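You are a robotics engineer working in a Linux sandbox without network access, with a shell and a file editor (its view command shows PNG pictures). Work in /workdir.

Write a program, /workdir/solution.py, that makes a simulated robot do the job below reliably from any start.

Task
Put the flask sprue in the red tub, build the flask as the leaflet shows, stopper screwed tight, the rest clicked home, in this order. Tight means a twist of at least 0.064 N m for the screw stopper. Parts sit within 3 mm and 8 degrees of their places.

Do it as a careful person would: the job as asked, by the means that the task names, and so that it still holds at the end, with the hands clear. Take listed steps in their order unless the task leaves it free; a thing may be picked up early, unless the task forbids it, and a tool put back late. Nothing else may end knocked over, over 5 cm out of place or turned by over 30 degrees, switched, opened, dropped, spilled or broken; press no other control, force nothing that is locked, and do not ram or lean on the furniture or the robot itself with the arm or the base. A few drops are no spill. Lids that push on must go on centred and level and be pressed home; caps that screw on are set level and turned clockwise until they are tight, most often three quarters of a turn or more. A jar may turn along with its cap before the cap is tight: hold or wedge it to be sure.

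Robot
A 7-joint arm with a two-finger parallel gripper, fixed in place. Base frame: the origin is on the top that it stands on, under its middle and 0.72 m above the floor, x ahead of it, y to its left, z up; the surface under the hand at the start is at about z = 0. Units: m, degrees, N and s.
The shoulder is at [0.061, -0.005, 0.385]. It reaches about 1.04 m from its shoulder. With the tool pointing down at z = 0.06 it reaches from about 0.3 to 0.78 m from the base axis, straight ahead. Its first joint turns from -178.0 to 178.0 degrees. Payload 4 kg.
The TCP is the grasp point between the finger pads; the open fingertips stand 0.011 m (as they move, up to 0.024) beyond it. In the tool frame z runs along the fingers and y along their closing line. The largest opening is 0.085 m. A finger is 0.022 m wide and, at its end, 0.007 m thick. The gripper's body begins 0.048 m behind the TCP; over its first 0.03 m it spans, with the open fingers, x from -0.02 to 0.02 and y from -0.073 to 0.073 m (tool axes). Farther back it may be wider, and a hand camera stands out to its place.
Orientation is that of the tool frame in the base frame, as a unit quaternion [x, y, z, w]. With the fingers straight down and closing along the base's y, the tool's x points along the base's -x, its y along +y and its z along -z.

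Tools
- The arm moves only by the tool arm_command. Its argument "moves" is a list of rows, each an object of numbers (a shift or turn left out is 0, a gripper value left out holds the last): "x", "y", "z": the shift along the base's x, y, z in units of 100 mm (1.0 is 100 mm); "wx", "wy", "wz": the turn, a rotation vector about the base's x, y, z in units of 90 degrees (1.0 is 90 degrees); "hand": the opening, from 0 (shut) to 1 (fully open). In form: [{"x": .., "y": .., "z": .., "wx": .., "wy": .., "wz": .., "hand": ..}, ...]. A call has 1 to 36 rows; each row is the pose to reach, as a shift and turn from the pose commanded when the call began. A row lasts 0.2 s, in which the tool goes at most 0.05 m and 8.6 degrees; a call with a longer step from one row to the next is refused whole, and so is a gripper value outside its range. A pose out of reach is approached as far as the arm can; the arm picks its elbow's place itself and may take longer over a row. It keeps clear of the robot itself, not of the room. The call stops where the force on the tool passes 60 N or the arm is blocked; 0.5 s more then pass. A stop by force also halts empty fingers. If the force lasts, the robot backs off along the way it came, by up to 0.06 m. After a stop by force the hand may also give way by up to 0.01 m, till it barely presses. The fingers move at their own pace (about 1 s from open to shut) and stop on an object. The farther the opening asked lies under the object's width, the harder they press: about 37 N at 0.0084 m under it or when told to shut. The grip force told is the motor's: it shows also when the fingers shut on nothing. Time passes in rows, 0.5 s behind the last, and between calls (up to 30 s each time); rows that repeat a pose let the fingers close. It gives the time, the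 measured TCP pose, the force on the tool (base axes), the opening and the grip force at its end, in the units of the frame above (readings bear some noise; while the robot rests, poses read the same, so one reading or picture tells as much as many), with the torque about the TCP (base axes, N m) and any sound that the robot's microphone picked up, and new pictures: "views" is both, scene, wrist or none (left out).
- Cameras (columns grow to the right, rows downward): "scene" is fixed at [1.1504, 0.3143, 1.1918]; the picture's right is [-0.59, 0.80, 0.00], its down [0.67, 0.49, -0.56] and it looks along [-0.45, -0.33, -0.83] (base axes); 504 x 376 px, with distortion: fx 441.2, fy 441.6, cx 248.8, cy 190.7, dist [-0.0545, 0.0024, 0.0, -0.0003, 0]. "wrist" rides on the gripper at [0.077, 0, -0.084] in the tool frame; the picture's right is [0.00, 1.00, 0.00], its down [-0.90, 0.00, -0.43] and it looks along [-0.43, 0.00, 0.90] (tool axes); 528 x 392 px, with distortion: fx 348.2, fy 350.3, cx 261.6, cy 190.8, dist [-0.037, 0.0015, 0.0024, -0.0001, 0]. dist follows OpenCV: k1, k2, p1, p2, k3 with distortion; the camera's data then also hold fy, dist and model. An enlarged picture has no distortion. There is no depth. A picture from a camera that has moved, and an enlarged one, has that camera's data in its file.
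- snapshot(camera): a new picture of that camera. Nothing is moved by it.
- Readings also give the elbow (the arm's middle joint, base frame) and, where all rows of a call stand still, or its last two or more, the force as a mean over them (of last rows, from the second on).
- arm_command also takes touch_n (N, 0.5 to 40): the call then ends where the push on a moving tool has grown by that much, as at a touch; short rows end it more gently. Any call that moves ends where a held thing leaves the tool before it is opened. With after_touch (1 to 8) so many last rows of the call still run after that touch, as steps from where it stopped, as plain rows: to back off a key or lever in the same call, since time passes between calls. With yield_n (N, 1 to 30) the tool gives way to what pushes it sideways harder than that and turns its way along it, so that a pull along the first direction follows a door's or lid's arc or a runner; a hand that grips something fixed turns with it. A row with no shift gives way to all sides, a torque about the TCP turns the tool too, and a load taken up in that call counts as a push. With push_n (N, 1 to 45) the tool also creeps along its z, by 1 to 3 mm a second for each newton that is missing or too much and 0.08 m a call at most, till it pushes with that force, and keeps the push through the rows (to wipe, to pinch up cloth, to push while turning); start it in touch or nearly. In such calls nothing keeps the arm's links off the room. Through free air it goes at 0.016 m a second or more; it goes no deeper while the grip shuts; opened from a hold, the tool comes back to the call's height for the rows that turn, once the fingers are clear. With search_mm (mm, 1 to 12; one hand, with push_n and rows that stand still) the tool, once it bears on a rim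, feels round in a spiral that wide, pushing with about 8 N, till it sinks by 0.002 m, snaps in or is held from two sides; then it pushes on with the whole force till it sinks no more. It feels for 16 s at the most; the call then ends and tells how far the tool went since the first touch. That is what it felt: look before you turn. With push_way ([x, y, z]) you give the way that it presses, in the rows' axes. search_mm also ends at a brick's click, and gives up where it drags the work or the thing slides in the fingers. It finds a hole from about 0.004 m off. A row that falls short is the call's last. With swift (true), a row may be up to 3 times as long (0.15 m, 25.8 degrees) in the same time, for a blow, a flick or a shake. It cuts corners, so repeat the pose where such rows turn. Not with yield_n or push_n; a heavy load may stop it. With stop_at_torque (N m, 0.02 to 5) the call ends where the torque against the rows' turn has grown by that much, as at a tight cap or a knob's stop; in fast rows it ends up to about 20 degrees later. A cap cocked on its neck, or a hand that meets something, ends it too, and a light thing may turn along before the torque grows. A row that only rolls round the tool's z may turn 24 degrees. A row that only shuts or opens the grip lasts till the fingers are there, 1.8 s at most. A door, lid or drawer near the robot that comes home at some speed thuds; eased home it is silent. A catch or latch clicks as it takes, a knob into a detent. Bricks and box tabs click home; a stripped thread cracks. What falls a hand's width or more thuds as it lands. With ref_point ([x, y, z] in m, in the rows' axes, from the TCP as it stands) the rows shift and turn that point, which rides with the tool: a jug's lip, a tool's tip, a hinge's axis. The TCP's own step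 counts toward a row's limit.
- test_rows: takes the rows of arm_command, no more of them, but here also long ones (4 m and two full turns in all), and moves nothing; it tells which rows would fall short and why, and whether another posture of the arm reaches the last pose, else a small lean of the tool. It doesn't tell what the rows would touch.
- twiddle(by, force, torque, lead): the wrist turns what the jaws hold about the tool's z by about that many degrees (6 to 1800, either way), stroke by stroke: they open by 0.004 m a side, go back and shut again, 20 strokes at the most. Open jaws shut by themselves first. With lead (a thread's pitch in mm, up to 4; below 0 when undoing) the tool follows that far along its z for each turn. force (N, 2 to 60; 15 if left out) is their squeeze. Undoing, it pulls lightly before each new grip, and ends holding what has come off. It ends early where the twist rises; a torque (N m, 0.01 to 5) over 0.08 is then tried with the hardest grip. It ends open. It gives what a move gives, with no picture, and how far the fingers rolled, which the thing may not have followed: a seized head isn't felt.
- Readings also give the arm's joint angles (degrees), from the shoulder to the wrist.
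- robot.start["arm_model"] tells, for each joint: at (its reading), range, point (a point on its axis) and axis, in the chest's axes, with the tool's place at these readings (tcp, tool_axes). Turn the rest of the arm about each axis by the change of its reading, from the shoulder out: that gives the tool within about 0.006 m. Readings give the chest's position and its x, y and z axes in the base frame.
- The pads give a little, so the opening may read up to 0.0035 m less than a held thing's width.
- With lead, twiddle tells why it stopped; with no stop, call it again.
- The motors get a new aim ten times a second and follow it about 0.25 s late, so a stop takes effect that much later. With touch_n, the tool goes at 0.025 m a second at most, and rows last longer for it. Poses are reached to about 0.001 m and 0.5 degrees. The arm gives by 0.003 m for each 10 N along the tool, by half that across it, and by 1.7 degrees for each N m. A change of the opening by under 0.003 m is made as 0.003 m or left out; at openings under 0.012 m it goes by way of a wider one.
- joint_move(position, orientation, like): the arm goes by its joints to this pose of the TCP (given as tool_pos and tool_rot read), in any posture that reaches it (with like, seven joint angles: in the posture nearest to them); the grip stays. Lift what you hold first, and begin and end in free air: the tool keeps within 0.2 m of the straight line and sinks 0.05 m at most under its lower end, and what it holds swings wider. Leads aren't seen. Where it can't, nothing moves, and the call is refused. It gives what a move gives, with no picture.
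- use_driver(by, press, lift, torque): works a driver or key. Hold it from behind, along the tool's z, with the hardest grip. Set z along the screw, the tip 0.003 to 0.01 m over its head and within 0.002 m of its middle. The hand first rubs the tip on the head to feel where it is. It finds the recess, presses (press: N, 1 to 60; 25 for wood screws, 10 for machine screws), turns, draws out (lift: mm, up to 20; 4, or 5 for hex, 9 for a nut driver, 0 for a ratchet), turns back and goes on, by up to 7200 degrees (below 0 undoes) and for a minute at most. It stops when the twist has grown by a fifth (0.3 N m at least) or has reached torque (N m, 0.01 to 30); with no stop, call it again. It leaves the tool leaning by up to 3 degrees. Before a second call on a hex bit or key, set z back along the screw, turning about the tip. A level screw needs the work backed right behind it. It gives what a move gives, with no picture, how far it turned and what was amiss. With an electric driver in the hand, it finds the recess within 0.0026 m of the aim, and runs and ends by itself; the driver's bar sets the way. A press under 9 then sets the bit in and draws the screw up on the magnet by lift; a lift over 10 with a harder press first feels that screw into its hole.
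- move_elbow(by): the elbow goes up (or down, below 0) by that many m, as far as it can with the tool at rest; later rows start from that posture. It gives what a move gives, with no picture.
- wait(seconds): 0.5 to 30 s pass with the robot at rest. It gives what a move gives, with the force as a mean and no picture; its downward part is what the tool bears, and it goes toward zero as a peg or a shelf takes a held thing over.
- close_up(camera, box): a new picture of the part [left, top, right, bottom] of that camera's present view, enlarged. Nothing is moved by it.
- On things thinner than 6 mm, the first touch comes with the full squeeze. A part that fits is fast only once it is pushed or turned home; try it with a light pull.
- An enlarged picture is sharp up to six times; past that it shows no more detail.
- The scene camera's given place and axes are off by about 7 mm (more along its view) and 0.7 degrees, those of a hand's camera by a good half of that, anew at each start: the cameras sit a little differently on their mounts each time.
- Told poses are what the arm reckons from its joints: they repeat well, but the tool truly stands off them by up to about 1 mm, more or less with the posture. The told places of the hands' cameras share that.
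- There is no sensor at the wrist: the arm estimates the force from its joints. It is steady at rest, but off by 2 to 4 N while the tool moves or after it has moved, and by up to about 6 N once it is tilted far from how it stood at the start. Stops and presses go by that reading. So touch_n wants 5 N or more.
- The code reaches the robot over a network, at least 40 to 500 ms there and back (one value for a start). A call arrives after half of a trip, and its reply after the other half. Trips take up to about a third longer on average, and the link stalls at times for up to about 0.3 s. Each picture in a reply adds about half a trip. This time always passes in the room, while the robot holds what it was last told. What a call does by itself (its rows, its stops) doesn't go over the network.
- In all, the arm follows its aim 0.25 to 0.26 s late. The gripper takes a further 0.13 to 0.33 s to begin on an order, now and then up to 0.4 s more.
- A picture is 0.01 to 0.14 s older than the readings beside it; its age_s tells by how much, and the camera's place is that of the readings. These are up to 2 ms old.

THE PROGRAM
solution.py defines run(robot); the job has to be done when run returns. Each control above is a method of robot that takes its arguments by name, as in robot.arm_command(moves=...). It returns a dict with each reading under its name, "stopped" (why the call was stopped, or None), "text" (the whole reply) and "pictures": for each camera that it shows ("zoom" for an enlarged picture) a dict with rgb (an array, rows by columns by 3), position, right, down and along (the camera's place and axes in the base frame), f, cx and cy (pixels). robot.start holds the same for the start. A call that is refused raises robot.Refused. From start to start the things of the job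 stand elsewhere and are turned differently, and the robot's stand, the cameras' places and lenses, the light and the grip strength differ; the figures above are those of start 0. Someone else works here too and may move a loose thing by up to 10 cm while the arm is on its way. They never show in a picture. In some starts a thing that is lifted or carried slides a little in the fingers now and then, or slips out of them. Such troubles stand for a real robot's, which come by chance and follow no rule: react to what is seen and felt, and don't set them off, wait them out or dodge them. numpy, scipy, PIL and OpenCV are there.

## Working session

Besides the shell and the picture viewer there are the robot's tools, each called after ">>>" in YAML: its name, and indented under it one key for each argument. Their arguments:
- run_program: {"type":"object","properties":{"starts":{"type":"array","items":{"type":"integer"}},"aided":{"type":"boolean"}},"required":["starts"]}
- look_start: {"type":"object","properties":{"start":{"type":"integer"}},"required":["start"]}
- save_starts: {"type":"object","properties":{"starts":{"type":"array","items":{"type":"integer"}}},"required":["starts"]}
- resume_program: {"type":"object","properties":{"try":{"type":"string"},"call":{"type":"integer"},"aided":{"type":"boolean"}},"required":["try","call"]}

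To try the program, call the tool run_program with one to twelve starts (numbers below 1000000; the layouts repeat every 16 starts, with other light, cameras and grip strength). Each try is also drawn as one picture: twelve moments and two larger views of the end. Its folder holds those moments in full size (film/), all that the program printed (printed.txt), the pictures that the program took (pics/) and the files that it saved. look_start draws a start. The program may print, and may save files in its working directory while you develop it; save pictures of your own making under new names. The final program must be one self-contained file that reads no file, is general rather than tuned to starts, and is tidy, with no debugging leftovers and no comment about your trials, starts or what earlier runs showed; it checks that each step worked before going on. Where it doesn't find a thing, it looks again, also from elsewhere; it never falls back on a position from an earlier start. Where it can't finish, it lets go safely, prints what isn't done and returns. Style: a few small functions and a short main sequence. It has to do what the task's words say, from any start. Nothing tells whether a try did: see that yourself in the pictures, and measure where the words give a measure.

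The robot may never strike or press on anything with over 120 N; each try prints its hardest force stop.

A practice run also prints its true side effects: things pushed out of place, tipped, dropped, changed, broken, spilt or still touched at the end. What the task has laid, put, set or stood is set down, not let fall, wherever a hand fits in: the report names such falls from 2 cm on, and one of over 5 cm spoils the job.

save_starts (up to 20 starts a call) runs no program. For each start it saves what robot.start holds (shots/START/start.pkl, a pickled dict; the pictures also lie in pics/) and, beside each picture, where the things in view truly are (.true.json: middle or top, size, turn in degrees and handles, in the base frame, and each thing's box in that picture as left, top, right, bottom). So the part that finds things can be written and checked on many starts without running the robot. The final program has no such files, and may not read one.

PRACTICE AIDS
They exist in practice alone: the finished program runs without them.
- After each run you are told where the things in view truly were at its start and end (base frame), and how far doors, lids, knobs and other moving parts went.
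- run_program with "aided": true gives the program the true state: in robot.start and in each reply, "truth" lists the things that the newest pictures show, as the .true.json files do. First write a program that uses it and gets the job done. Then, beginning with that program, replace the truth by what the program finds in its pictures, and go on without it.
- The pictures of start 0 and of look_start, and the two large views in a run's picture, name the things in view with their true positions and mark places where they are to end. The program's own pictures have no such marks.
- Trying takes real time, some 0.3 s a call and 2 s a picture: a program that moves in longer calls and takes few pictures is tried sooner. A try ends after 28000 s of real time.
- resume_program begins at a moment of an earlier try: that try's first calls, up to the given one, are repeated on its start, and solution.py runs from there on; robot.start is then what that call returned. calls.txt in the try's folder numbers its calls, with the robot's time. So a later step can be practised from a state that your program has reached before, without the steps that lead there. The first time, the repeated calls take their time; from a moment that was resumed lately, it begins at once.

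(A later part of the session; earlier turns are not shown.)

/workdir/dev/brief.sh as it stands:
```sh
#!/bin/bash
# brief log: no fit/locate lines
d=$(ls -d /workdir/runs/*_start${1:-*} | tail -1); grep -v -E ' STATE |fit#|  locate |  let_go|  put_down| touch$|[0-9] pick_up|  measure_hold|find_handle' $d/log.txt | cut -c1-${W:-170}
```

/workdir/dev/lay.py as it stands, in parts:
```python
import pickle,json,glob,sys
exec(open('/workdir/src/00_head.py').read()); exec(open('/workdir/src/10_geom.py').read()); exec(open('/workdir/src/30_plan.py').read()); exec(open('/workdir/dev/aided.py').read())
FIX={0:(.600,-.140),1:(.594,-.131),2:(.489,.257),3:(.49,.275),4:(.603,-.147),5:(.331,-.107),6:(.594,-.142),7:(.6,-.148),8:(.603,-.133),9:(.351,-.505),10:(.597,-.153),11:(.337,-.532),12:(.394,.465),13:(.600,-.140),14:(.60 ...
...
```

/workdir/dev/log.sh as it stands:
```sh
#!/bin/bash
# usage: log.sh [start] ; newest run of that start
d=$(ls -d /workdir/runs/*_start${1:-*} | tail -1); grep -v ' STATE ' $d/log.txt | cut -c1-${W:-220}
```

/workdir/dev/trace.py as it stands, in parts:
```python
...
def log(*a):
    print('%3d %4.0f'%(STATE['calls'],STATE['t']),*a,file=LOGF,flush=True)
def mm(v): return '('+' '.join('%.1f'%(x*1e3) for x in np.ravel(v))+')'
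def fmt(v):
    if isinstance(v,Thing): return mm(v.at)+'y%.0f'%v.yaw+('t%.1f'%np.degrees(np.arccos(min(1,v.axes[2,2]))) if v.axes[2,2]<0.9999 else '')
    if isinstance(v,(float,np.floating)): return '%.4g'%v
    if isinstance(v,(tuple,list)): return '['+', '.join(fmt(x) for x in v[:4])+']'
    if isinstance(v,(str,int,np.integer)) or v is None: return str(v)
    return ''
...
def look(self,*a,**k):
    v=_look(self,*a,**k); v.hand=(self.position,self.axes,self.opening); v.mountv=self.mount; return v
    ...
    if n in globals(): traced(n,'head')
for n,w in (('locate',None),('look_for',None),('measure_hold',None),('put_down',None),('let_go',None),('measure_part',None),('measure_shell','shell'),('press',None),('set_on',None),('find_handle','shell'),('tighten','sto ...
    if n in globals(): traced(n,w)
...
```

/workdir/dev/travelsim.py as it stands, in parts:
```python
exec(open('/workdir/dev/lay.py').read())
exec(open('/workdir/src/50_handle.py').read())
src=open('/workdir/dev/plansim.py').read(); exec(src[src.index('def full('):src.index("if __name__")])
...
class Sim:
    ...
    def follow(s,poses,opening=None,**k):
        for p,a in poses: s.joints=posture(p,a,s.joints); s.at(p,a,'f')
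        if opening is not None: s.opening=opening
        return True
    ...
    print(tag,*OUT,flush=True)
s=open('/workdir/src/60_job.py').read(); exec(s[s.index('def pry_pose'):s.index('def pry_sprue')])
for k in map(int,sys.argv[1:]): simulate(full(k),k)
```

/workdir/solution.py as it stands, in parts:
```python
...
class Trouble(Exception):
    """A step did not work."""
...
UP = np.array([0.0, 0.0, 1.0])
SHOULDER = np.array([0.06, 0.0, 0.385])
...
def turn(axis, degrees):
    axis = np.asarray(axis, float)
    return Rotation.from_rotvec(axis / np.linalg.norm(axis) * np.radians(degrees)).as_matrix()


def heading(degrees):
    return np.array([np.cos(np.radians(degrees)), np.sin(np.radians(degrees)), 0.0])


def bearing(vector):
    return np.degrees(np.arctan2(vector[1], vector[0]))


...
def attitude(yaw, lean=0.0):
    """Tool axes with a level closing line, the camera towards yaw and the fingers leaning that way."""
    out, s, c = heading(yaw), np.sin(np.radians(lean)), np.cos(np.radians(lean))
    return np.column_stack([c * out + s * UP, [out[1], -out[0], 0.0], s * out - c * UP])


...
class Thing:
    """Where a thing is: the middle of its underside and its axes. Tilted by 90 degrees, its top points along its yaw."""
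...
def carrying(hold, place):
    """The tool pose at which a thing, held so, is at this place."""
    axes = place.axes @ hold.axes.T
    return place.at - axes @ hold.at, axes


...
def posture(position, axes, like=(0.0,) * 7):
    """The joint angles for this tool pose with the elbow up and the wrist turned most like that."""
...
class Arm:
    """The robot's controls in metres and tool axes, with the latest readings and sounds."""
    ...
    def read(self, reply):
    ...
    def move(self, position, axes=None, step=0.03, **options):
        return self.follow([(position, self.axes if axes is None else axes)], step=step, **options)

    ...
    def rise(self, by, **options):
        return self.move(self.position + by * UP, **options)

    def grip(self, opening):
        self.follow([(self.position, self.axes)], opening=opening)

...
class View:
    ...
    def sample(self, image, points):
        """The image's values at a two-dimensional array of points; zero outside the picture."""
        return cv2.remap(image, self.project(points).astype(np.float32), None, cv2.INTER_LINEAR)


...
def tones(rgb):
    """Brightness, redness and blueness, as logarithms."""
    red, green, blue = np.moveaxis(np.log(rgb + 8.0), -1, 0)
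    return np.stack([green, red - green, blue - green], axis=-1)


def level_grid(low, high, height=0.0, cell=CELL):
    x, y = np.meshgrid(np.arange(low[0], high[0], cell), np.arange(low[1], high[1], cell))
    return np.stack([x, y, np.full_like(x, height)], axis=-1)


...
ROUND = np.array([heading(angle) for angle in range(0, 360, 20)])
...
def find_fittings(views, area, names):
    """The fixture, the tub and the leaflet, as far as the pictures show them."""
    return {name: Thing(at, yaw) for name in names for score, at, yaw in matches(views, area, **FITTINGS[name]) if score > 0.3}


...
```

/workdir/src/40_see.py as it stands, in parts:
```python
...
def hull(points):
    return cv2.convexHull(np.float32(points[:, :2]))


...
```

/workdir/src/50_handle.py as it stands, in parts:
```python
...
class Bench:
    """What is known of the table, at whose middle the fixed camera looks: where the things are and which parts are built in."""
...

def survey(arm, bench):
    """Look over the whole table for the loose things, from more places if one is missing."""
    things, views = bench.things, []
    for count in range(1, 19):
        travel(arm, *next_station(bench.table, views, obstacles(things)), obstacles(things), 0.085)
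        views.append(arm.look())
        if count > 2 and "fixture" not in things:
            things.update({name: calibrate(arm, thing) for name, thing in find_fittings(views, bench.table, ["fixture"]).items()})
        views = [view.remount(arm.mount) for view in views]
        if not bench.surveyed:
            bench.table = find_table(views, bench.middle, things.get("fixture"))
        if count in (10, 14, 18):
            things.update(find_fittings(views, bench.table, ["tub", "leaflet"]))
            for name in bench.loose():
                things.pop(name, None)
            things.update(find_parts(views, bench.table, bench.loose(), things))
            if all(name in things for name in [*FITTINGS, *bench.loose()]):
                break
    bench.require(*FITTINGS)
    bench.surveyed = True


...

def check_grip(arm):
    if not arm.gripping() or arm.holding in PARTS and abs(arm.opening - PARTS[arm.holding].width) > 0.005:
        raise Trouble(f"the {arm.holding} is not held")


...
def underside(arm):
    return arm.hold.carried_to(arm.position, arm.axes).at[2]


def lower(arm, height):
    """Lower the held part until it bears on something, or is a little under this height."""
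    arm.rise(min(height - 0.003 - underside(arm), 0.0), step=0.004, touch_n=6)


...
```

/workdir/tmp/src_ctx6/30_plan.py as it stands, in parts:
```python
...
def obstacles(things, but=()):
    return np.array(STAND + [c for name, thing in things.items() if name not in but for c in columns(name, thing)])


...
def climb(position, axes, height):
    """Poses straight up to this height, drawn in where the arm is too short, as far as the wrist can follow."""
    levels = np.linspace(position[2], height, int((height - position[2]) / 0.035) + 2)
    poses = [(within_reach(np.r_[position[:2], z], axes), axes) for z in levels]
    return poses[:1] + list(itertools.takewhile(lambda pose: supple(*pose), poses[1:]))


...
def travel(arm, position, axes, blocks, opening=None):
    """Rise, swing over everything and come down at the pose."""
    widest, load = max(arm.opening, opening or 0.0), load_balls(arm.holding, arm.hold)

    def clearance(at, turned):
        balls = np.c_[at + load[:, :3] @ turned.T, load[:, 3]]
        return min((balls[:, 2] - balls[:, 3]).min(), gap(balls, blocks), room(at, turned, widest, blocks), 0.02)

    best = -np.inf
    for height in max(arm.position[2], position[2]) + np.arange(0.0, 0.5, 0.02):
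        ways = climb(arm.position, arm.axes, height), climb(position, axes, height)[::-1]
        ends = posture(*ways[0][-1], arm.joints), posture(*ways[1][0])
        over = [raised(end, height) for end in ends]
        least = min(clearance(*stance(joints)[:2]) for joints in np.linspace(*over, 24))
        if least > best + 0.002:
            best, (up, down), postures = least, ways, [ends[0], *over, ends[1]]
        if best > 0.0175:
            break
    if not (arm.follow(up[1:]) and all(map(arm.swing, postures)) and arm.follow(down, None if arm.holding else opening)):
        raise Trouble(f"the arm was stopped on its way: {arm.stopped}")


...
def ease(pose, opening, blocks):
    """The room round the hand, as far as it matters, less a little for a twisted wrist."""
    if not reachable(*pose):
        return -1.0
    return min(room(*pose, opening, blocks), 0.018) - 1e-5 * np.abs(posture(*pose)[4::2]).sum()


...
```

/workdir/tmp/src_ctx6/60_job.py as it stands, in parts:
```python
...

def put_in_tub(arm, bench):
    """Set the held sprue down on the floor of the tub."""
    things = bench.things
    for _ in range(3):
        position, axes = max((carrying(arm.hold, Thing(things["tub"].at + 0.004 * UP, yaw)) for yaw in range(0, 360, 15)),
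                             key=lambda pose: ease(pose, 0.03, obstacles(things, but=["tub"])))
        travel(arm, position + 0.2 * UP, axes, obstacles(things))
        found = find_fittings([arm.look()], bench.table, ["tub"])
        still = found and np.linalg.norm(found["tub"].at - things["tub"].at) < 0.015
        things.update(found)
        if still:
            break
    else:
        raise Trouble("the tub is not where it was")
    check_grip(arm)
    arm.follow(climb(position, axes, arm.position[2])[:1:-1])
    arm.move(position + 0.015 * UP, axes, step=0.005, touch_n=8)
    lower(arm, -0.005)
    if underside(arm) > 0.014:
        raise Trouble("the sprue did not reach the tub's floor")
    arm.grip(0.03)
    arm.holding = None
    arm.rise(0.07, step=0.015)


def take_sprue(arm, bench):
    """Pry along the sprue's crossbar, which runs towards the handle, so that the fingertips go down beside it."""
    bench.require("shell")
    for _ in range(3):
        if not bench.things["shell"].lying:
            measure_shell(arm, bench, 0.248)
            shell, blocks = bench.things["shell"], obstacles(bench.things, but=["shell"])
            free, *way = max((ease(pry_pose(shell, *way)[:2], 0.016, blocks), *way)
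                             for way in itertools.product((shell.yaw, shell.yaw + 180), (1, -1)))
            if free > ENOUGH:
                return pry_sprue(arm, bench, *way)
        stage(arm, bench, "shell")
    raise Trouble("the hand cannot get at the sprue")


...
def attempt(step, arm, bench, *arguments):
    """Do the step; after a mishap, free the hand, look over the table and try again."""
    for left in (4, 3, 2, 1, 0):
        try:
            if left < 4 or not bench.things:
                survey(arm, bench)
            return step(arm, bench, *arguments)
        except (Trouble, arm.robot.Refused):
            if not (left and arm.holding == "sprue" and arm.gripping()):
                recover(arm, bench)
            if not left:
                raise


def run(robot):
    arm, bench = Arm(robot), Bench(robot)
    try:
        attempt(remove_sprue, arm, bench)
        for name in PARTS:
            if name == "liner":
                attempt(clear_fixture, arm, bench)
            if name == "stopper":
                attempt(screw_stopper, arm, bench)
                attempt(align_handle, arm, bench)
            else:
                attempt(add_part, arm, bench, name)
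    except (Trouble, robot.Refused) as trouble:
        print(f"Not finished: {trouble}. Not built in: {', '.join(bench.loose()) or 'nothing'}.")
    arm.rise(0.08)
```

```bash
cd /workdir && python - <<'EOF'
p='/workdir/src/30_plan.py'; s=open(p).read()
s=s.replace("int((height - position[2]) / 0.035) + 2)","int(abs(height - position[2]) / 0.035) + 2)")
s=s.replace("for height in max(arm.position[2], position[2]) + np.arange(0.0, 0.5, 0.02):","for height in np.arange(min(max(arm.position[2], position[2]), 0.55), 0.6, 0.02):")
open(p,'w').write(s)
p='/workdir/src/50_handle.py'; s=open(p).read()
s=s.replace('''def survey(arm, bench):''','''def draw_in(arm, bench):
    """Bring the hand over the table, near the shoulder, where the arm has room to change its posture."""
    swing = bearing(bench.middle - SHOULDER)
    axes = turn(UP, swing - bearing(arm.position - SHOULDER)) @ arm.axes
    arm.follow([(np.r_[arm.position[:2], 0.42], arm.axes), (SHOULDER * [1, 1, 0] + 0.35 * heading(swing) + 0.42 * UP, axes)])


def survey(arm, bench):''')
open(p,'w').write(s)
p='/workdir/src/60_job.py'; s=open(p).read()
a=s.index('def put_in_tub'); b=s.index('def take_sprue')
s=s[:a]+'''def look_at_tub(arm, bench):
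    """A picture from over the tub; from other sides too if it is not where it was."""
    things = bench.things
    for yaw in (0, 75, -75, 0):
        spot = things["tub"].at
        travel(arm, spot + 0.3 * UP, attitude(bearing(spot - SHOULDER) + yaw, 5), obstacles(things), 0.085)
        view = arm.look()
        found = find_fittings([view], hull(spot + 0.01 * ROUND), ["tub"])
        things.update(found)
        if found and np.linalg.norm(things["tub"].at - spot) < 0.02:
            return view
    raise Trouble("the tub is not where it was")


def sprue_in_tub(arm, bench):
    view, tub = look_at_tub(arm, bench), bench.things["tub"]
    floor = tub.at + level_grid((-0.056, -0.056), (0.056, 0.056), 0.015, cell=0.001) @ tub.axes.T
    return (view.sample(view.tones[..., 1], floor) < -0.1).sum() > 100


def put_in_tub(arm, bench):
    """Set the held sprue down on the floor of the tub."""
    things = bench.things
    look_at_tub(arm, bench)
    position, axes = max((carrying(arm.hold, Thing(things["tub"].at + 0.004 * UP, yaw)) for yaw in range(0, 360, 15)),
                         key=lambda pose: ease(pose, 0.03, obstacles(things, but=["tub"])))
    travel(arm, position + 0.07 * UP, axes, obstacles(things))
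    check_grip(arm)
    arm.move(position + 0.015 * UP, axes, step=0.005, touch_n=8)
    lower(arm, -0.005)
    if underside(arm) > 0.025:
        raise Trouble("the sprue did not reach the tub's floor")
    arm.grip(0.03)
    arm.holding = None
    arm.rise(0.07, step=0.015)


'''+s[b:]
s=s.replace('''    check_grip(arm)
    put_in_tub(arm, bench)
''','''    if arm.holding:
        put_in_tub(arm, bench)
    if not sprue_in_tub(arm, bench):
        raise Trouble("the sprue is not in the tub")
''')
s=s.replace('''            if left < 4 or not bench.things:
                survey(arm, bench)''','''            if (left < 4 or not bench.surveyed) and not arm.holding:
                survey(arm, bench)''')
s=s.replace('''    try:
        attempt(remove_sprue''','''    try:
        draw_in(arm, bench)
        attempt(remove_sprue''')
open(p,'w').write(s)
p='/workdir/dev/trace.py'; s=open(p).read()
s=s.replace("('tighten','stopper')):","('tighten','stopper'),('sprue_in_tub','sprue')):")
s=s.replace("if isinstance(v,(str,int,np.integer)) or v is None","if isinstance(v,(str,int,np.integer,np.bool_)) or v is None")
open(p,'w').write(s)
EOF
cat > tmp/only_sprue.py <<'EOF'
def RESUME(robot):
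    arm,bench=Arm(robot),Bench(robot)
    log('j',arm.joints); draw_in(arm,bench); log('j',arm.joints,arm.stopped,mm(arm.position))
    global next_station
    ns=next_station
    def next_station(*a):
        r=ns(*a); log('   station',mm(r[0]),'j',np.round(arm.joints),'wood',arm.wood if arm.wood is None else np.round(arm.wood,2)); return r
    attempt(remove_sprue,arm,bench)
EOF
./build.sh dev/trace.py tmp/only_sprue.py; python -c "import ast;ast.parse(open('solution.py').read())"; python dev/travelsim.py 0 3 5 9 12 13 2>&1 | tail -12
```

```text
Traceback (most recent call last):
  File "/workdir/dev/travelsim.py", line 55, in <module>
    for k in map(int,sys.argv[1:]): simulate(full(k),k)
                                    ~~~~~~~~^^^^^^^^^^^
  File "/workdir/dev/travelsim.py", line 37, in simulate
    b.table=find_table([View(start(tag%16)['pictures']['scene'])])
                        ~~~~^^^^^^^^^^^^^^^^^^^^^^^^^^^^^^^^^^^^
TypeError: View.__init__() missing 1 required positional argument: 'arm'
```

```bash
cd /workdir && cat dev/travelsim.py; head -30 dev/plansim.py
```

```text
exec(open('/workdir/dev/lay.py').read())
exec(open('/workdir/src/50_handle.py').read())
src=open('/workdir/dev/plansim.py').read(); exec(src[src.index('def full('):src.index("if __name__")])
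import sys
FIX[9]=(.351,-.505)
class Sim:
    def __init__(s): s.position=np.array([.5,0,.42]); s.axes=attitude(0); s.joints=posture(s.position,s.axes); s.opening=.085; s.holding=s.hold=None; s.path=[]; s.stopped=None
    def at(s,p,a,k): s.position,s.axes=p,a; s.path.append((p,a,k,s.joints[1]))
    def follow(s,poses,opening=None,**k):
        for p,a in poses: s.joints=posture(p,a,s.joints); s.at(p,a,'f')
        if opening is not None: s.opening=opening
        return True
    def swing(s,goal,near=1.0):
        if np.abs(goal-s.joints).max()>near:
            for j in np.linspace(s.joints,goal,20): s.joints=j; s.at(*stance(j)[:2],'j')
        return True
_t=travel
def travel(arm,p,a,blocks,opening=None,tag=''):
    arm.path=[]; w=max(arm.opening,opening or 0); _t(arm,p,a,blocks,opening); load=load_balls(arm.holding,arm.hold)
    def cl(at,tu):
        b=np.c_[at+load[:,:3]@tu.T,load[:,3]]; return min((b[:,2]-b[:,3]).min(),gap(b,blocks),room(at,tu,w,blocks))
    js=[(cl(x[0],x[1]),x[3]) for x in arm.path if x[2]=='j']
    if js and (min(js)[0]<0.012 or min(j[1] for j in js)<0): OUT.append('%s:%.0f(top%.0f,j2 %.0f)'%(tag,min(js)[0]*1e3,max(x[0][2] for x in arm.path)*1e3,min(j[1] for j in js)))
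    arm.follow([(p,a)])
def pick_up(arm,bench,name,yaw,lean):
    part=PARTS[name]; th=bench.things; p,a=grip_pose(part,th[name],yaw,lean); above=(0.06 if th[name].lying else max(0.04,part.height-part.tip+0.015))*UP
    travel(arm,p+above,a,obstacles(th),part.opening,'to '+name)
    arm.hold=th.pop(name).seen_from(p,a); arm.holding=name; arm.opening=part.width; arm.follow([(p+0.03*UP,a)])
def put_down(arm,bench,place):
    p,a=carrying(arm.hold,place); n=arm.holding; travel(arm,p+0.035*UP,a,obstacles(bench.things),None,'down '+n)
    bench.things[n]=place; arm.holding=None; arm.opening=PARTS[n].opening; arm.follow([(p+0.05*UP,a)])
    travel(arm,np.r_[place.at[:2],0.2+PARTS[n].height],attitude(bearing(place.at-SHOULDER)+90),obstacles(bench.things),0.085,'look '+n)
def measure_shell(*a): pass
def simulate(th,tag):
    global OUT; OUT=[]
    b=Bench.__new__(Bench); b.things=th; b.built=[]; th.pop('sprue',None); arm=Sim()
    b.table=find_table([View(start(tag%16)['pictures']['scene'])])
    try:
        if th['shell'].lying: stage(arm,b,'shell')
        s=th['shell']; ways=[ease(pry_pose(s,*w)[:2],0.016,obstacles(th,but=['shell'])) for w in itertools.product((s.yaw,s.yaw+180),(1,-1))]
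        if max(ways)<0.015: OUT.append('PRY %.0f'%(max(ways)*1e3))
        for name in PARTS:
            if name=='liner': clear_fixture(arm,b)
            if name not in th: b.built.append(name); continue
            part=PARTS[name]; goal=Thing(th['fixture'].at+part.seat*UP,b.handle_yaw())
            fetch(arm,b,name,*([goal] if name=='shell' else []))
            if name!='shell':
                e,goal=best_turn(part,arm.hold,goal.at,obstacles(th,but=b.built+['fixture']))
                if e<0.005: OUT.append('!!tight %s %.0f'%(name,e*1e3))
            p,a=carrying(arm.hold,goal); travel(arm,p+(part.entry+0.008-goal.at[2])*UP,a,obstacles(th),None,'on '+name)
            th[name]=goal; b.built.append(name); arm.holding=None; arm.follow([(p+0.07*UP,a)],0.085)
    except Trouble as e: OUT.append('TROUBLE '+str(e))
    print(tag,*OUT,flush=True)
s=open('/workdir/src/60_job.py').read(); exec(s[s.index('def pry_pose'):s.index('def pry_sprue')])
for k in map(int,sys.argv[1:]): simulate(full(k),k)
exec(open('/workdir/dev/lay.py').read())
exec(open('/workdir/src/50_handle.py').read())
import time
FIX[9]=(.351,-.505)
LOG=[]
def pick_up(arm,bench,name,yaw,lean):
    part=PARTS[name]; pose=grip_pose(part,bench.things[name],yaw,lean); r=room(*pose,part.opening,obstacles(bench.things,but=[name]))
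    arm.hold=bench.things.pop(name).seen_from(*pose); arm.holding=name; LOG.append(f"{name}[{lean:.0f},{r*1e3:.0f}]")
def put_down(arm,bench,place):
    bench.things[arm.holding]=place; LOG[-1]+='>>(%.2f,%.2f)'%tuple(place.at[:2]); arm.holding=None
class A: pass
def measure_shell(*a): pass
def simulate(th,tag):
    b=Bench.__new__(Bench); b.things=th; b.built=[]; th.pop('sprue',None); arm=A(); LOG.clear(); t=time.time()
    b.table=find_table([View(start(tag%16)['pictures']['scene'])]); first=dict(th)
    try:
        if th['shell'].lying: stage(arm,b,'shell')
        for name in PARTS:
            if name=='liner': LOG.append('|'); clear_fixture(arm,b); LOG.append('|')
            if name not in th: b.built.append(name); continue
            part=PARTS[name]; goal=Thing(th['fixture'].at+part.seat*UP,b.handle_yaw())
            fetch(arm,b,name,*([goal] if name=='shell' else []))
            if name!='shell':
                e,goal=best_turn(part,arm.hold,goal.at,obstacles(th,but=b.built+['fixture']))
                if e<0.005: LOG.append('!!tight%.0f'%(e*1e3))
            th[name]=goal; b.built.append(name)
    except Trouble as e: LOG.append('TROUBLE '+str(e))
    print(tag,round(time.time()-t),' '.join(l for l in LOG if '>>' in l or '[' not in l or int(l.split(',')[1][:-1])<8))
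    return first
def full(k,S={}):
```

>>> run_program:
  starts: [1011,1037,1017,1013,41,44,45,33]
  aided: true

```text
start 1011: the program ran to its end; ended at 21 s after 24 calls; force stops 0; side effects: none; picture: runs/049_start1011/film.png
truly, at the start (base frame, m): flask sprue middle [0.315, 0.23, 0.216], turned 165.0 degrees; flask foot middle [0.889, 0.233, 0.01], turned -28.0 degrees; liner cushion middle [0.612, 0.166, 0.01], turned -38.0 degrees; steel liner middle [0.665, 0.277, 0.085], turned 26.0 degrees; rubber collar middle [0.761, 0.139, 0.005], turned 116.0 degrees; tea strainer middle [0.752, 0.385, 0.019], turned -53.0 degrees; inner cup middle [0.425, 0.472, 0.015], turned 139.0 degrees; small flask shell middle [0.298, 0.234, 0.098], turned 165.0 degrees; neck gasket middle [0.2, 0.507, 0.004], turned 56.0 degrees; screw stopper middle [0.091, 0.483, 0.013], turned 146.0 degrees; pouring button middle [0.41, 0.163, 0.008], turned -16.0 degrees; flask cup middle [0.269, 0.387, 0.026], turned 94.0 degrees; leaflet middle [0.453, 0.011, 0.133], turned -178.0 degrees
truly, at the end (base frame, m): flask sprue middle [0.315, 0.23, 0.216], turned 165.0 degrees; flask foot middle [0.889, 0.233, 0.01], turned -28.0 degrees; liner cushion middle [0.612, 0.166, 0.01], turned -38.0 degrees; steel liner middle [0.665, 0.277, 0.085], turned 26.0 degrees; rubber collar middle [0.761, 0.139, 0.005], turned 116.0 degrees; tea strainer middle [0.752, 0.385, 0.019], turned -53.0 degrees; inner cup middle [0.425, 0.472, 0.015], turned 139.0 degrees; small flask shell middle [0.298, 0.234, 0.098], turned 165.0 degrees; neck gasket middle [0.2, 0.507, 0.004], turned 56.0 degrees; screw stopper middle [0.091, 0.483, 0.013], turned 146.0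 degrees; pouring button middle [0.41, 0.163, 0.008], turned -16.0 degrees; flask cup middle [0.269, 0.387, 0.026], turned 94.0 degrees
<run_path>.Trouble: the arm was stopped on its way: out of reach

start 1037: the program ran to its end; ended at 247 s after 123 calls; force stops 0; side effects: none; picture: runs/049_start1037/film.png
truly, at the start (base frame, m): flask sprue middle [0.402, -0.177, 0.216], turned 165.0 degrees; flask foot middle [0.594, 0.056, 0.01], turned 74.0 degrees; liner cushion middle [0.466, -0.024, 0.01], turned 95.0 degrees; steel liner middle [0.905, -0.34, 0.085], turned 174.0 degrees; rubber collar middle [0.771, -0.139, 0.005], turned -66.0 degrees; tea strainer middle [0.943, -0.014, 0.019], turned 125.0 degrees; stopper spring middle [0.172, -0.03, 0.01], turned 23.0 degrees; inner cup middle [0.303, 0.047, 0.015], turned -159.0 degrees; small flask shell middle [0.385, -0.173, 0.098], turned 165.0 degrees; neck gasket middle [0.524, -0.219, 0.004], turned 52.0 degrees; screw stopper middle [0.691, -0.058, 0.013], turned -33.0 degrees; pouring button middle [0.545, -0.057, 0.008], turned -121.0 degrees; flask cup middle [0.362, -0.041, 0.026], turned -175.0 degrees
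truly, at the end (base frame, m): flask sprue middle [0.229, -0.194, 0.036], turned 136.0 degrees; red tub top [0.231, -0.195, 0.004], turned 180.0 degrees; flask foot middle [0.594, 0.056, 0.01], turned 74.0 degrees; liner cushion middle [0.466, -0.024, 0.01], turned 95.0 degrees; steel liner middle [0.905, -0.34, 0.085], turned 174.0 degrees; rubber collar middle [0.771, -0.139, 0.005], turned -66.0 degrees; tea strainer middle [0.943, -0.014, 0.019], turned 125.0 degrees; stopper spring middle [0.172, -0.03, 0.01], turned 23.0 degrees; inner cup middle [0.303, 0.047, 0.015], turned -159.0 degrees; small flask shell middle [0.386, -0.173, 0.098], turned 166.0 degrees; neck gasket middle [0.524, -0.219, 0.004], turned 52.0 degrees; screw stopper middle [0.691, -0.058, 0.013], turned -33.0 degrees; pouring button middle [0.545, -0.057, 0.008], turned -121.0 degrees; flask cup middle [0.362, -0.041, 0.026], turned -175.0 degrees; red tub middle [0.231, -0.195, 0.023], turned 180.0 degrees

start 1017: the program ran to its end; ended at 450 s after 232 calls; force stops 0; side effects: none; picture: runs/049_start1017/film.png
truly, at the start (base frame, m): flask sprue middle [0.267, -0.417, 0.048], turned 77.0 degrees; red tub top [0.014, -0.283, 0.004], turned -149.0 degrees; flask foot middle [0.559, -0.534, 0.01], turned 159.0 degrees; liner cushion middle [0.631, -0.686, 0.01], turned -135.0 degrees; steel liner middle [0.371, -0.676, 0.085], turned -137.0 degrees; rubber collar middle [0.454, -0.738, 0.005], turned -61.0 degrees; tea strainer middle [0.411, -0.439, 0.019], turned 94.0 degrees; stopper spring middle [0.353, -0.401, 0.01], turned 93.0 degrees; inner cup middle [0.418, -0.576, 0.015], turned 86.0 degrees; small flask shell middle [0.155, -0.374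, 0.04], turned 77.0 degrees; neck gasket middle [0.263, -0.396, 0.004], turned -37.0 degrees; screw stopper middle [0.242, -0.613, 0.013], turned 10.0 degrees; pouring button middle [0.349, -0.271, 0.008], turned 108.0 degrees; flask cup middle [0.236, -0.232, 0.026], turned -67.0 degrees
truly, at the end (base frame, m): flask sprue middle [0.013, -0.282, 0.036], turned 74.0 degrees; red tub top [0.014, -0.283, 0.004], turned -149.0 degrees; flask foot middle [0.559, -0.534, 0.01], turned 159.0 degrees; liner cushion middle [0.631, -0.686, 0.01], turned -135.0 degrees; steel liner middle [0.371, -0.676, 0.085], turned -137.0 degrees; rubber collar middle [0.454, -0.738, 0.005], turned -61.0 degrees; tea strainer middle [0.411, -0.439, 0.019], turned 94.0 degrees; stopper spring middle [0.353, -0.401, 0.01], turned 93.0 degrees; inner cup middle [0.418, -0.576, 0.015], turned 86.0 degrees; small flask shell middle [0.128, -0.43, 0.098], turned 178.0 degrees; neck gasket middle [0.263, -0.396, 0.004], turned -37.0 degrees; screw stopper middle [0.242, -0.613, 0.013], turned 10.0 degrees; pouring button middle [0.349, -0.271, 0.008], turned 108.0 degrees; flask cup middle [0.236, -0.232, 0.026], turned -67.0 degrees; red tub middle [0.014, -0.283, 0.023], turned -149.0 degrees

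start 1013: the program ran to its end; ended at 458 s after 253 calls; force stops 0; side effects: none; picture: runs/049_start1013/film.png
truly, at the start (base frame, m): flask sprue middle [0.438, -0.198, 0.048], turned -20.0 degrees; red tub top [0.717, -0.096, 0.004], turned -178.0 degrees; flask foot middle [0.196, -0.291, 0.01], turned 131.0 degrees; liner cushion middle [0.086, -0.156, 0.01], turned -134.0 degrees; steel liner middle [0.202, -0.044, 0.085], turned -32.0 degrees; rubber collar middle [0.014, -0.242, 0.005], turned -103.0 degrees; tea strainer middle [0.055, -0.327, 0.019], turned -20.0 degrees; stopper spring middle [0.379, -0.321, 0.01], turned 143.0 degrees; inner cup middle [0.534, -0.252, 0.015], turned -26.0 degrees; small flask shell middle [0.494, -0.093, 0.04], turned -20.0 degrees; neck gasket middle [0.312, -0.291, 0.004], turned 29.0 degrees; screw stopper middle [0.745, -0.271, 0.013], turned 119.0 degrees; pouring button middle [0.592, -0.053, 0.008], turned 19.0 degrees; flask cup middle [0.629, -0.298, 0.026], turned 113.0 degrees; leaflet middle [0.389, 0.15, 0.133], turned 3.0 degrees; red tub middle [0.717, -0.096, 0.023], turned -178.0 degrees
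truly, at the end (base frame, m): flask sprue middle [0.721, -0.099, 0.036], turned -75.0 degrees; red tub top [0.723, -0.099, 0.004], turned -175.0 degrees; flask foot middle [0.196, -0.291, 0.01], turned 131.0 degrees; liner cushion middle [0.086, -0.156, 0.01], turned -134.0 degrees; steel liner middle [0.202, -0.044, 0.085], turned -32.0 degrees; rubber collar middle [0.014, -0.242, 0.005], turned -103.0 degrees; tea strainer middle [0.055, -0.327, 0.019], turned -20.0 degrees; stopper spring middle [0.379, -0.321, 0.01], turned 143.0 degrees; inner cup middle [0.536, -0.253, 0.015], turned -26.0 degrees; small flask shell middle [0.561, -0.146, 0.098], turned -30.0 degrees; neck gasket middle [0.312, -0.291, 0.004], turned 29.0 degrees; screw stopper middle [0.745, -0.271, 0.013], turned 119.0 degrees; pouring button middle [0.592, -0.053, 0.008], turned 19.0 degrees; flask cup middle [0.629, -0.298, 0.026], turned 113.0 degrees; red tub middle [0.723, -0.099, 0.023], turned -175.0 degrees

start 41: the program ran to its end; ended at 685 s after 359 calls; force stops 0; side effects: fl shell/sprue was dropped, not set down; flask sprue was let fall 22 cm into its place; picture: runs/049_start41/film.png
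truly, at the start (base frame, m): flask sprue middle [0.267, -0.417, 0.048], turned 77.0 degrees; red tub top [0.014, -0.283, 0.004], turned -149.0 degrees; flask foot middle [0.559, -0.534, 0.01], turned 159.0 degrees; liner cushion middle [0.631, -0.686, 0.01], turned -135.0 degrees; steel liner middle [0.371, -0.676, 0.085], turned -137.0 degrees; rubber collar middle [0.454, -0.738, 0.005], turned -61.0 degrees; tea strainer middle [0.411, -0.439, 0.019], turned 94.0 degrees; stopper spring middle [0.353, -0.401, 0.01], turned 93.0 degrees; inner cup middle [0.418, -0.576, 0.015], turned 86.0 degrees; small flask shell middle [0.155, -0.374, 0.04], turned 77.0 degrees; neck gasket middle [0.263, -0.396, 0.004], turned -37.0 degrees; screw stopper middle [0.242, -0.613, 0.013], turned 10.0 degrees; pouring button middle [0.349, -0.271, 0.008], turned 108.0 degrees; flask cup middle [0.236, -0.232, 0.026], turned -67.0 degrees; red tub middle [0.014, -0.283, 0.023], turned -149.0 degrees; leaflet middle [0.109, -0.694, 0.133], turned 136.0 degrees
truly, at the end (base frame, m): flask sprue middle [0.204, -0.52, 0.003], turned 146.0 degrees; red tub top [0.01, -0.281, 0.004], turned -147.0 degrees; flask foot middle [0.559, -0.534, 0.01], turned 159.0 degrees; liner cushion middle [0.631, -0.686, 0.01], turned -135.0 degrees; steel liner middle [0.371, -0.676, 0.085], turned -137.0 degrees; rubber collar middle [0.454, -0.738, 0.005], turned -61.0 degrees; tea strainer middle [0.411, -0.439, 0.019], turned 94.0 degrees; stopper spring middle [0.353, -0.401, 0.01], turned 93.0 degrees; inner cup middle [0.418, -0.576, 0.015], turned 86.0 degrees; small flask shell middle [0.248, -0.257, 0.054], turned -19.0 degrees; neck gasket middle [0.263, -0.396, 0.004], turned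 -37.0 degrees; screw stopper middle [0.242, -0.613, 0.013], turned 10.0 degrees; pouring button middle [0.349, -0.271, 0.008], turned 108.0 degrees; flask cup middle [0.269, -0.136, 0.026], turned -72.0 degrees; red tub middle [0.01, -0.281, 0.023], turned -147.0 degrees; leaflet middle [0.092, -0.704, 0.133], turned 141.0 degrees
<run_path>.Trouble: the shell is not where it was

start 44: the program ran to its end; ended at 292 s after 154 calls; force stops 0; side effects: fl shell/sprue was dropped, not set down; flask sprue was let fall 9 cm into its place; picture: runs/049_start44/film.png
truly, at the start (base frame, m): flask sprue middle [0.322, 0.45, 0.048], turned 151.0 degrees; red tub top [0.126, 0.234, 0.004], turned 139.0 degrees; flask foot middle [0.281, 0.606, 0.01], turned -128.0 degrees; liner cushion middle [0.494, 0.514, 0.01], turned -51.0 degrees; steel liner middle [0.455, 0.631, 0.085], turned 34.0 degrees; rubber collar middle [0.495, 0.77, 0.005], turned -33.0 degrees; tea strainer middle [0.538, 0.565, 0.019], turned -99.0 degrees; stopper spring middle [0.315, 0.522, 0.01], turned -107.0 degrees; inner cup middle [0.176, 0.437, 0.015], turned -130.0 degrees; small flask shell middle [0.251, 0.354, 0.04], turned 151.0 degrees; neck gasket middle [0.407, 0.363, 0.004], turned -76.0 degrees; screw stopper middle [0.241, 0.491, 0.013], turned -64.0 degrees; pouring button middle [0.1, 0.476, 0.008], turned 39.0 degrees; flask cup middle [0.037, 0.343, 0.026], turned -155.0 degrees; leaflet middle [0.582, 0.311, 0.133], turned -130.0 degrees
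truly, at the end (base frame, m): flask sprue middle [0.106, 0.239, 0.007], turned 63.0 degrees; red tub top [0.126, 0.234, 0.004], turned 139.0 degrees; flask foot middle [0.281, 0.606, 0.01], turned -128.0 degrees; liner cushion middle [0.494, 0.514, 0.01], turned -51.0 degrees; steel liner middle [0.455, 0.631, 0.085], turned 34.0 degrees; rubber collar middle [0.495, 0.77, 0.005], turned -33.0 degrees; tea strainer middle [0.538, 0.565, 0.019], turned -99.0 degrees; stopper spring middle [0.315, 0.522, 0.01], turned -107.0 degrees; inner cup middle [0.176, 0.437, 0.015], turned -130.0 degrees; small flask shell middle [0.311, 0.308, 0.098], turned 15.0 degrees; neck gasket middle [0.407, 0.363, 0.004], turned -76.0 degrees; screw stopper middle [0.241, 0.491, 0.013], turned -64.0 degrees; pouring button middle [0.1, 0.476, 0.008], turned 39.0 degrees; flask cup middle [0.037, 0.343, 0.026], turned -155.0 degrees; red tub middle [0.126, 0.234, 0.023], turned 139.0 degrees
<run_path>.Trouble: the arm was stopped on its way: out of reach

start 45: the program ran to its end; ended at 185 s after 105 calls; force stops 0; side effects: none; picture: runs/049_start45/film.png
truly, at the start (base frame, m): flask sprue middle [0.402, -0.177, 0.216], turned 165.0 degrees; red tub top [0.231, -0.195, 0.004], turned 180.0 degrees; flask foot middle [0.594, 0.056, 0.01], turned 74.0 degrees; liner cushion middle [0.466, -0.024, 0.01], turned 95.0 degrees; steel liner middle [0.905, -0.34, 0.085], turned 174.0 degrees; rubber collar middle [0.771, -0.139, 0.005], turned -66.0 degrees; tea strainer middle [0.943, -0.014, 0.019], turned 125.0 degrees; stopper spring middle [0.172, -0.03, 0.01], turned 23.0 degrees; inner cup middle [0.303, 0.047, 0.015], turned -159.0 degrees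; small flask shell middle [0.385, -0.173, 0.098], turned 165.0 degrees; neck gasket middle [0.524, -0.219, 0.004], turned 52.0 degrees; screw stopper middle [0.691, -0.058, 0.013], turned -33.0 degrees; pouring button middle [0.545, -0.057, 0.008], turned -121.0 degrees; flask cup middle [0.362, -0.041, 0.026], turned -175.0 degrees
truly, at the end (base frame, m): flask sprue middle [0.229, -0.196, 0.036], turned 136.0 degrees; red tub top [0.231, -0.195, 0.004], turned 180.0 degrees; flask foot middle [0.594, 0.056, 0.01], turned 74.0 degrees; liner cushion middle [0.466, -0.024, 0.01], turned 95.0 degrees; steel liner middle [0.905, -0.34, 0.085], turned 174.0 degrees; rubber collar middle [0.771, -0.139, 0.005], turned -66.0 degrees; tea strainer middle [0.943, -0.014, 0.019], turned 125.0 degrees; stopper spring middle [0.172, -0.03, 0.01], turned 23.0 degrees; inner cup middle [0.303, 0.047, 0.015], turned -159.0 degrees; small flask shell middle [0.385, -0.173, 0.098], turned 166.0 degrees; neck gasket middle [0.524, -0.219, 0.004], turned 52.0 degrees; screw stopper middle [0.691, -0.058, 0.013], turned -33.0 degrees; pouring button middle [0.545, -0.057, 0.008], turned -121.0 degrees; flask cup middle [0.362, -0.041, 0.026], turned -175.0 degrees; red tub middle [0.231, -0.195, 0.023], turned 180.0 degrees

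start 33: the program ran to its end; ended at 214 s after 130 calls; force stops 0; side effects: none; picture: runs/049_start33/film.png
truly, at the start (base frame, m): flask sprue middle [0.347, -0.108, 0.048], turned -145.0 degrees; red tub top [0.229, -0.268, 0.004], turned -154.0 degrees; flask foot middle [0.903, -0.003, 0.01], turned -88.0 degrees; liner cushion middle [0.761, -0.003, 0.01], turned -1.0 degrees; steel liner middle [0.74, -0.213, 0.085], turned -107.0 degrees; rubber collar middle [0.893, -0.219, 0.005], turned -14.0 degrees; tea strainer middle [0.564, 0.059, 0.019], turned -19.0 degrees; stopper spring middle [0.62, -0.008, 0.01], turned -136.0 degrees; inner cup middle [0.62, -0.245, 0.015], turned 115.0 degrees; small flask shell middle [0.403, -0.213, 0.04], turned -145.0 degrees; neck gasket middle [0.551, -0.034, 0.004], turned -22.0 degrees; screw stopper middle [0.496, 0.063, 0.013], turned 20.0 degrees; pouring button middle [0.42, -0.006, 0.008], turned -74.0 degrees; flask cup middle [0.342, 0.0, 0.026], turned -84.0 degrees; red tub middle [0.229, -0.268, 0.023], turned -154.0 degrees; leaflet middle [0.537, -0.4, 0.133], turned 177.0 degrees
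truly, at the end (base frame, m): flask sprue middle [0.227, -0.266, 0.036], turned -80.0 degrees; red tub top [0.229, -0.268, 0.004], turned -154.0 degrees; flask foot middle [0.903, -0.003, 0.01], turned -88.0 degrees; liner cushion middle [0.761, -0.003, 0.01], turned -1.0 degrees; steel liner middle [0.74, -0.213, 0.085], turned -107.0 degrees; rubber collar middle [0.893, -0.219, 0.005], turned -14.0 degrees; tea strainer middle [0.564, 0.059, 0.019], turned -19.0 degrees; stopper spring middle [0.62, -0.008, 0.01], turned -136.0 degrees; inner cup middle [0.62, -0.245, 0.015], turned 115.0 degrees; small flask shell middle [0.393, -0.182, 0.098], turned -81.0 degrees; neck gasket middle [0.551, -0.034, 0.004], turned -22.0 degrees; screw stopper middle [0.496, 0.063, 0.013], turned 20.0 degrees; pouring button middle [0.42, -0.006, 0.008], turned -74.0 degrees; flask cup middle [0.342, 0.0, 0.026], turned -84.0 degrees; red tub middle [0.229, -0.268, 0.023], turned -154.0 degrees; leaflet middle [0.537, -0.4, 0.133], turned 177.0 degrees
```

```bash
cd /workdir; W=150 ./dev/log.sh 1011 | head -20; for s in 44 41; do echo "=== $s"; ./dev/brief.sh $s | grep -v station | sed 's/  */ /g' | cut -c1-190 | head -40; done
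```

```text
  0    0 j [-134.9, -46.8, -78.5, 85.3, -46.8, 101.7, -130.7]
  1    3 j [-77.5, -47.1, -66.8, 96.2, -43.6, 102.2, -122.4] None (290.0 263.8 420.4)
  1    3 survey
  1    3    station (321.0 289.8 420.0) j [ -78.  -47.  -67.   96.  -44.  102. -122.] wood None
  1    3    REFUSED joint_move it found no way there; nothing moved
  2    4    REFUSED joint_move it found no way there; nothing moved
  4   10       joi  (356.0 129.7 578.3) F [-0.2, -2.2, -1.2] w85.0 the forearm leant on something, up to 50 N stops so far: 1 stopped: the arm was blo
  4   10 !! TROUBLE in survey : the arm was stopped on its way: the arm was blocked; the commanded pose is now the measured one w85.0 sq0
  4   10 recover
  5   11       arm  (356.1 129.7 578.2) F [-0.1, -2.1, -1.2] w85.0 the forearm leant on something, up to 12 N stops so far: 1
  6   12       arm  (356.0 128.9 612.8) F [1.1, -0.5, -1.7] w85.0 out of reach, approached as far as the arm can: row 2 (row 2: the arm would meet the
  6   12 survey
  6   12    station (321.0 289.8 420.0) j [-104.  -15.  -65.   84.  -52.  118. -170.] wood None
  6   12    REFUSED joint_move it found no way there; nothing moved
  7   12       arm  (356.0 128.2 613.5) F [0.5, -0.6, -1.0] w85.0 out of reach, approached as far as the arm can: row 1 (row 1: joint 6, 7 at its end 
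  7   12 !! TROUBLE in survey : the arm was stopped on its way: out of reach w85.0 sq0
  7   12 recover
  8   13       arm  (356.0 128.3 613.4) F [0.5, -0.7, -0.9] w85.0 stops so far: 1
  9   14       arm  (356.0 128.3 613.4) F [0.5, -0.6, -1.0] w85.0 out of reach, approached as far as the arm can: row 1 (row 1: the arm would meet the
  9   14 survey
=== 44
 0 0 j [12.7, 30.9, -27.9, 82.3, 14.7, 70.6, 137.9]
 1 4 j [24.7, 10.1, -46.2, 96.2, 7.6, 77.0, 141.7] None (213.4 315.0 419.7)
 1 4 survey
 36 64 calibrated (380.5 461.3 0.0)y45 -> (381.4 466.7 0.0)y45 44.9 (-6.0 -1.3 -6.3 8.3 4.8 0.5)
 68 110 found 10 views; shell(215.4 262.7 48.0)y60t90.0
 68 110 remove_sprue
 68 110 stage shell
 81 161 REFUSED joint_move it found no way there; nothing moved
 86 174 ~SLIDE shell arm_command by(tool) (-3.8 1.5 9.1) by(base) (4.7 -7.1 -5.3) tilt 83 0 z98 w66.0 sq0
 92 192 look_for shell -> None | (296.9 301.7 0.0)y0 TRUE(295.1 303.5 0.5) y15.0 t0
100 210 measure_shell 0.248 -> None | (294.7 303.7 0.0)y16 TRUE(295.1 303.5 0.5) y15.0 t0
100 210 pry_sprue 196 -1
114 232 arm (290.8 302.5 212.2) F [0.6, 1.3, 0.9] w8.4 heard: pop
115 234 put_in_tub
122 245 arm (122.3 229.5 125.3) F [-0.2, 0.6, 0.3] w8.4 out of reach, approached as far as the arm can: row 7 (row 7: the arm would meet the robot's body; short b
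122 245 !! TROUBLE in put_in_tub : the arm was stopped on its way: out of reach w8.4 sq32
122 245 remove_sprue
122 245 put_in_tub
129 256 arm (122.8 229.5 124.7) F [-0.1, -0.6, -1.1] w8.4 out of reach, approached as far as the arm can: row 7 (row 7: the arm would meet the robot's body; short
129 256 !! TROUBLE in put_in_tub : the arm was stopped on its way: out of reach w8.4 sq31
129 256 remove_sprue
129 256 put_in_tub
136 266 arm (122.4 228.0 124.3) F [-1.0, 0.0, -0.3] w8.4 out of reach, approached as far as the arm can: row 7 (row 7: the arm would meet the robot's body; short 
136 266 !! TROUBLE in put_in_tub : the arm was stopped on its way: out of reach w8.4 sq32
136 266 remove_sprue
136 266 put_in_tub
143 277 arm (123.6 228.3 124.4) F [-0.4, 0.2, -0.4] w8.4 out of reach, approached as far as the arm can: row 7 (row 7: the arm would meet the robot's body; short 
143 277 !! TROUBLE in put_in_tub : the arm was stopped on its way: out of reach w8.4 sq32
143 277 remove_sprue
143 277 put_in_tub
150 288 arm (123.5 228.0 125.3) F [-0.3, -0.1, -0.1] w8.4 out of reach, approached as far as the arm can: row 7 (row 7: the arm would meet the robot's body; short
150 288 !! TROUBLE in put_in_tub : the arm was stopped on its way: out of reach w8.4 sq31
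150 288 recover
151 289 arm (123.6 228.2 125.1) F [-0.1, -0.1, -0.1] w8.4 out of reach, approached as far as the arm can: row 1 (row 1: the arm would meet the robot's body; short
153 291 
153 291 END
=== 41
 0 0 j [-95.2, 27.1, 7.2, 92.3, -3.8, 60.9, -76.5]
 1 3 j [-66.4, 6.1, -5.7, 97.6, 0.9, 76.2, -80.8] None (227.8 -306.7 420.1)
 1 3 survey
 34 49 calibrated (327.4 -522.0 0.0)y45 -> (325.7 -522.8 0.0)y45 44.8 (-0.4 0.1 -0.3 -1.9 0.4 5.3)
 64 86 found 10 views; shell(58.5 -365.3 48.0)y-14t90.0
 64 86 remove_sprue
 64 86 stage shell
 78 141 ~SLIDE shell joint_move by(tool) (-3.1 -5.4 -59.0) by(base) (3.8 45.1 38.3) tilt 87 99 z302 w50.4 sq36
 79 144 ~SLIDE shell joint_move by(tool) (1.7 4.1 -11.7) by(base) (-4.1 5.8 10.3) tilt 99 84 z246 w50.0 sq35
 80 146 ~SLIDE shell joint_move by(tool) (-13.2 -272.0 72.0) by(base) (151.6 154.5 -180.3) tilt 84 93 z68 w42.4 sq0
 80 146 joi (119.1 -499.2 322.0) F [-1.1, 0.2, 0.9] w42.4 heard: thud, thud stopped: the held thing left the tool; the commanded pose is now the measured one
 80 146 !! TROUBLE in put_down : the arm was stopped on its way: the held thing left the tool; the commanded pose is now the measured one w42.4 sq0
 80 146 recover
 82 148 survey
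134 216 found 10 views; shell(149.2 -209.3 48.0)y-37t90.0 cup(686.7 -692.3 0.0)y0
134 216 remove_sprue
134 216 stage shell
148 263 REFUSED joint_move it found no way there; nothing moved
149 267 ~SLIDE shell arm_command by(tool) (-50.7 13.9 5.8) by(base) (1.4 30.3 -43.2) tilt 82 89 z86 w42.8 sq0
149 267 arm (245.5 -300.8 236.9) F [2.4, 1.2, 1.9] w42.8 heard: pop stopped in row 18: the held thing left the tool; the commanded pose is now the measured one
149 267 !! TROUBLE in put_down : the arm was stopped on its way: stopped in row 18: the held thing left the tool; the commanded pose is now the measured one w42.8 sq0
149 267 recover
150 268 arm (245.2 -301.0 236.8) F [2.4, 1.3, 2.0] w50.8 heard: thud
151 269 survey
203 340 found 10 views; shell(281.7 -165.9 48.0)y-120t90.0 cup MISSING
223 394 found 14 views; shell(288.7 -170.8 48.0)y-123t90.0 cup(271.8 -133.3 0.0)y0
223 394 remove_sprue
223 394 stage shell
227 431 !! TROUBLE in locate : the shell is not where it was w66.0 sq0
227 431 recover
229 434 survey
278 496 found 10 views; shell(281.5 -166.4 48.0)y-120t90.0 cup MISSING
298 548 found 14 views; shell(288.2 -171.4 48.0)y-123t90.0 cup(271.1 -133.6 0.0)y0
298 548 remove_sprue
298 548 stage shell
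302 584 !! TROUBLE in locate : the shell is not where it was w66.0 sq0
302 584 recover
304 587 survey
352 650 found 10 views; shell(281.5 -166.2 48.0)y-120t90.0 cup(686.7 -693.4 0.0)y0
352 650 remove_sprue
```

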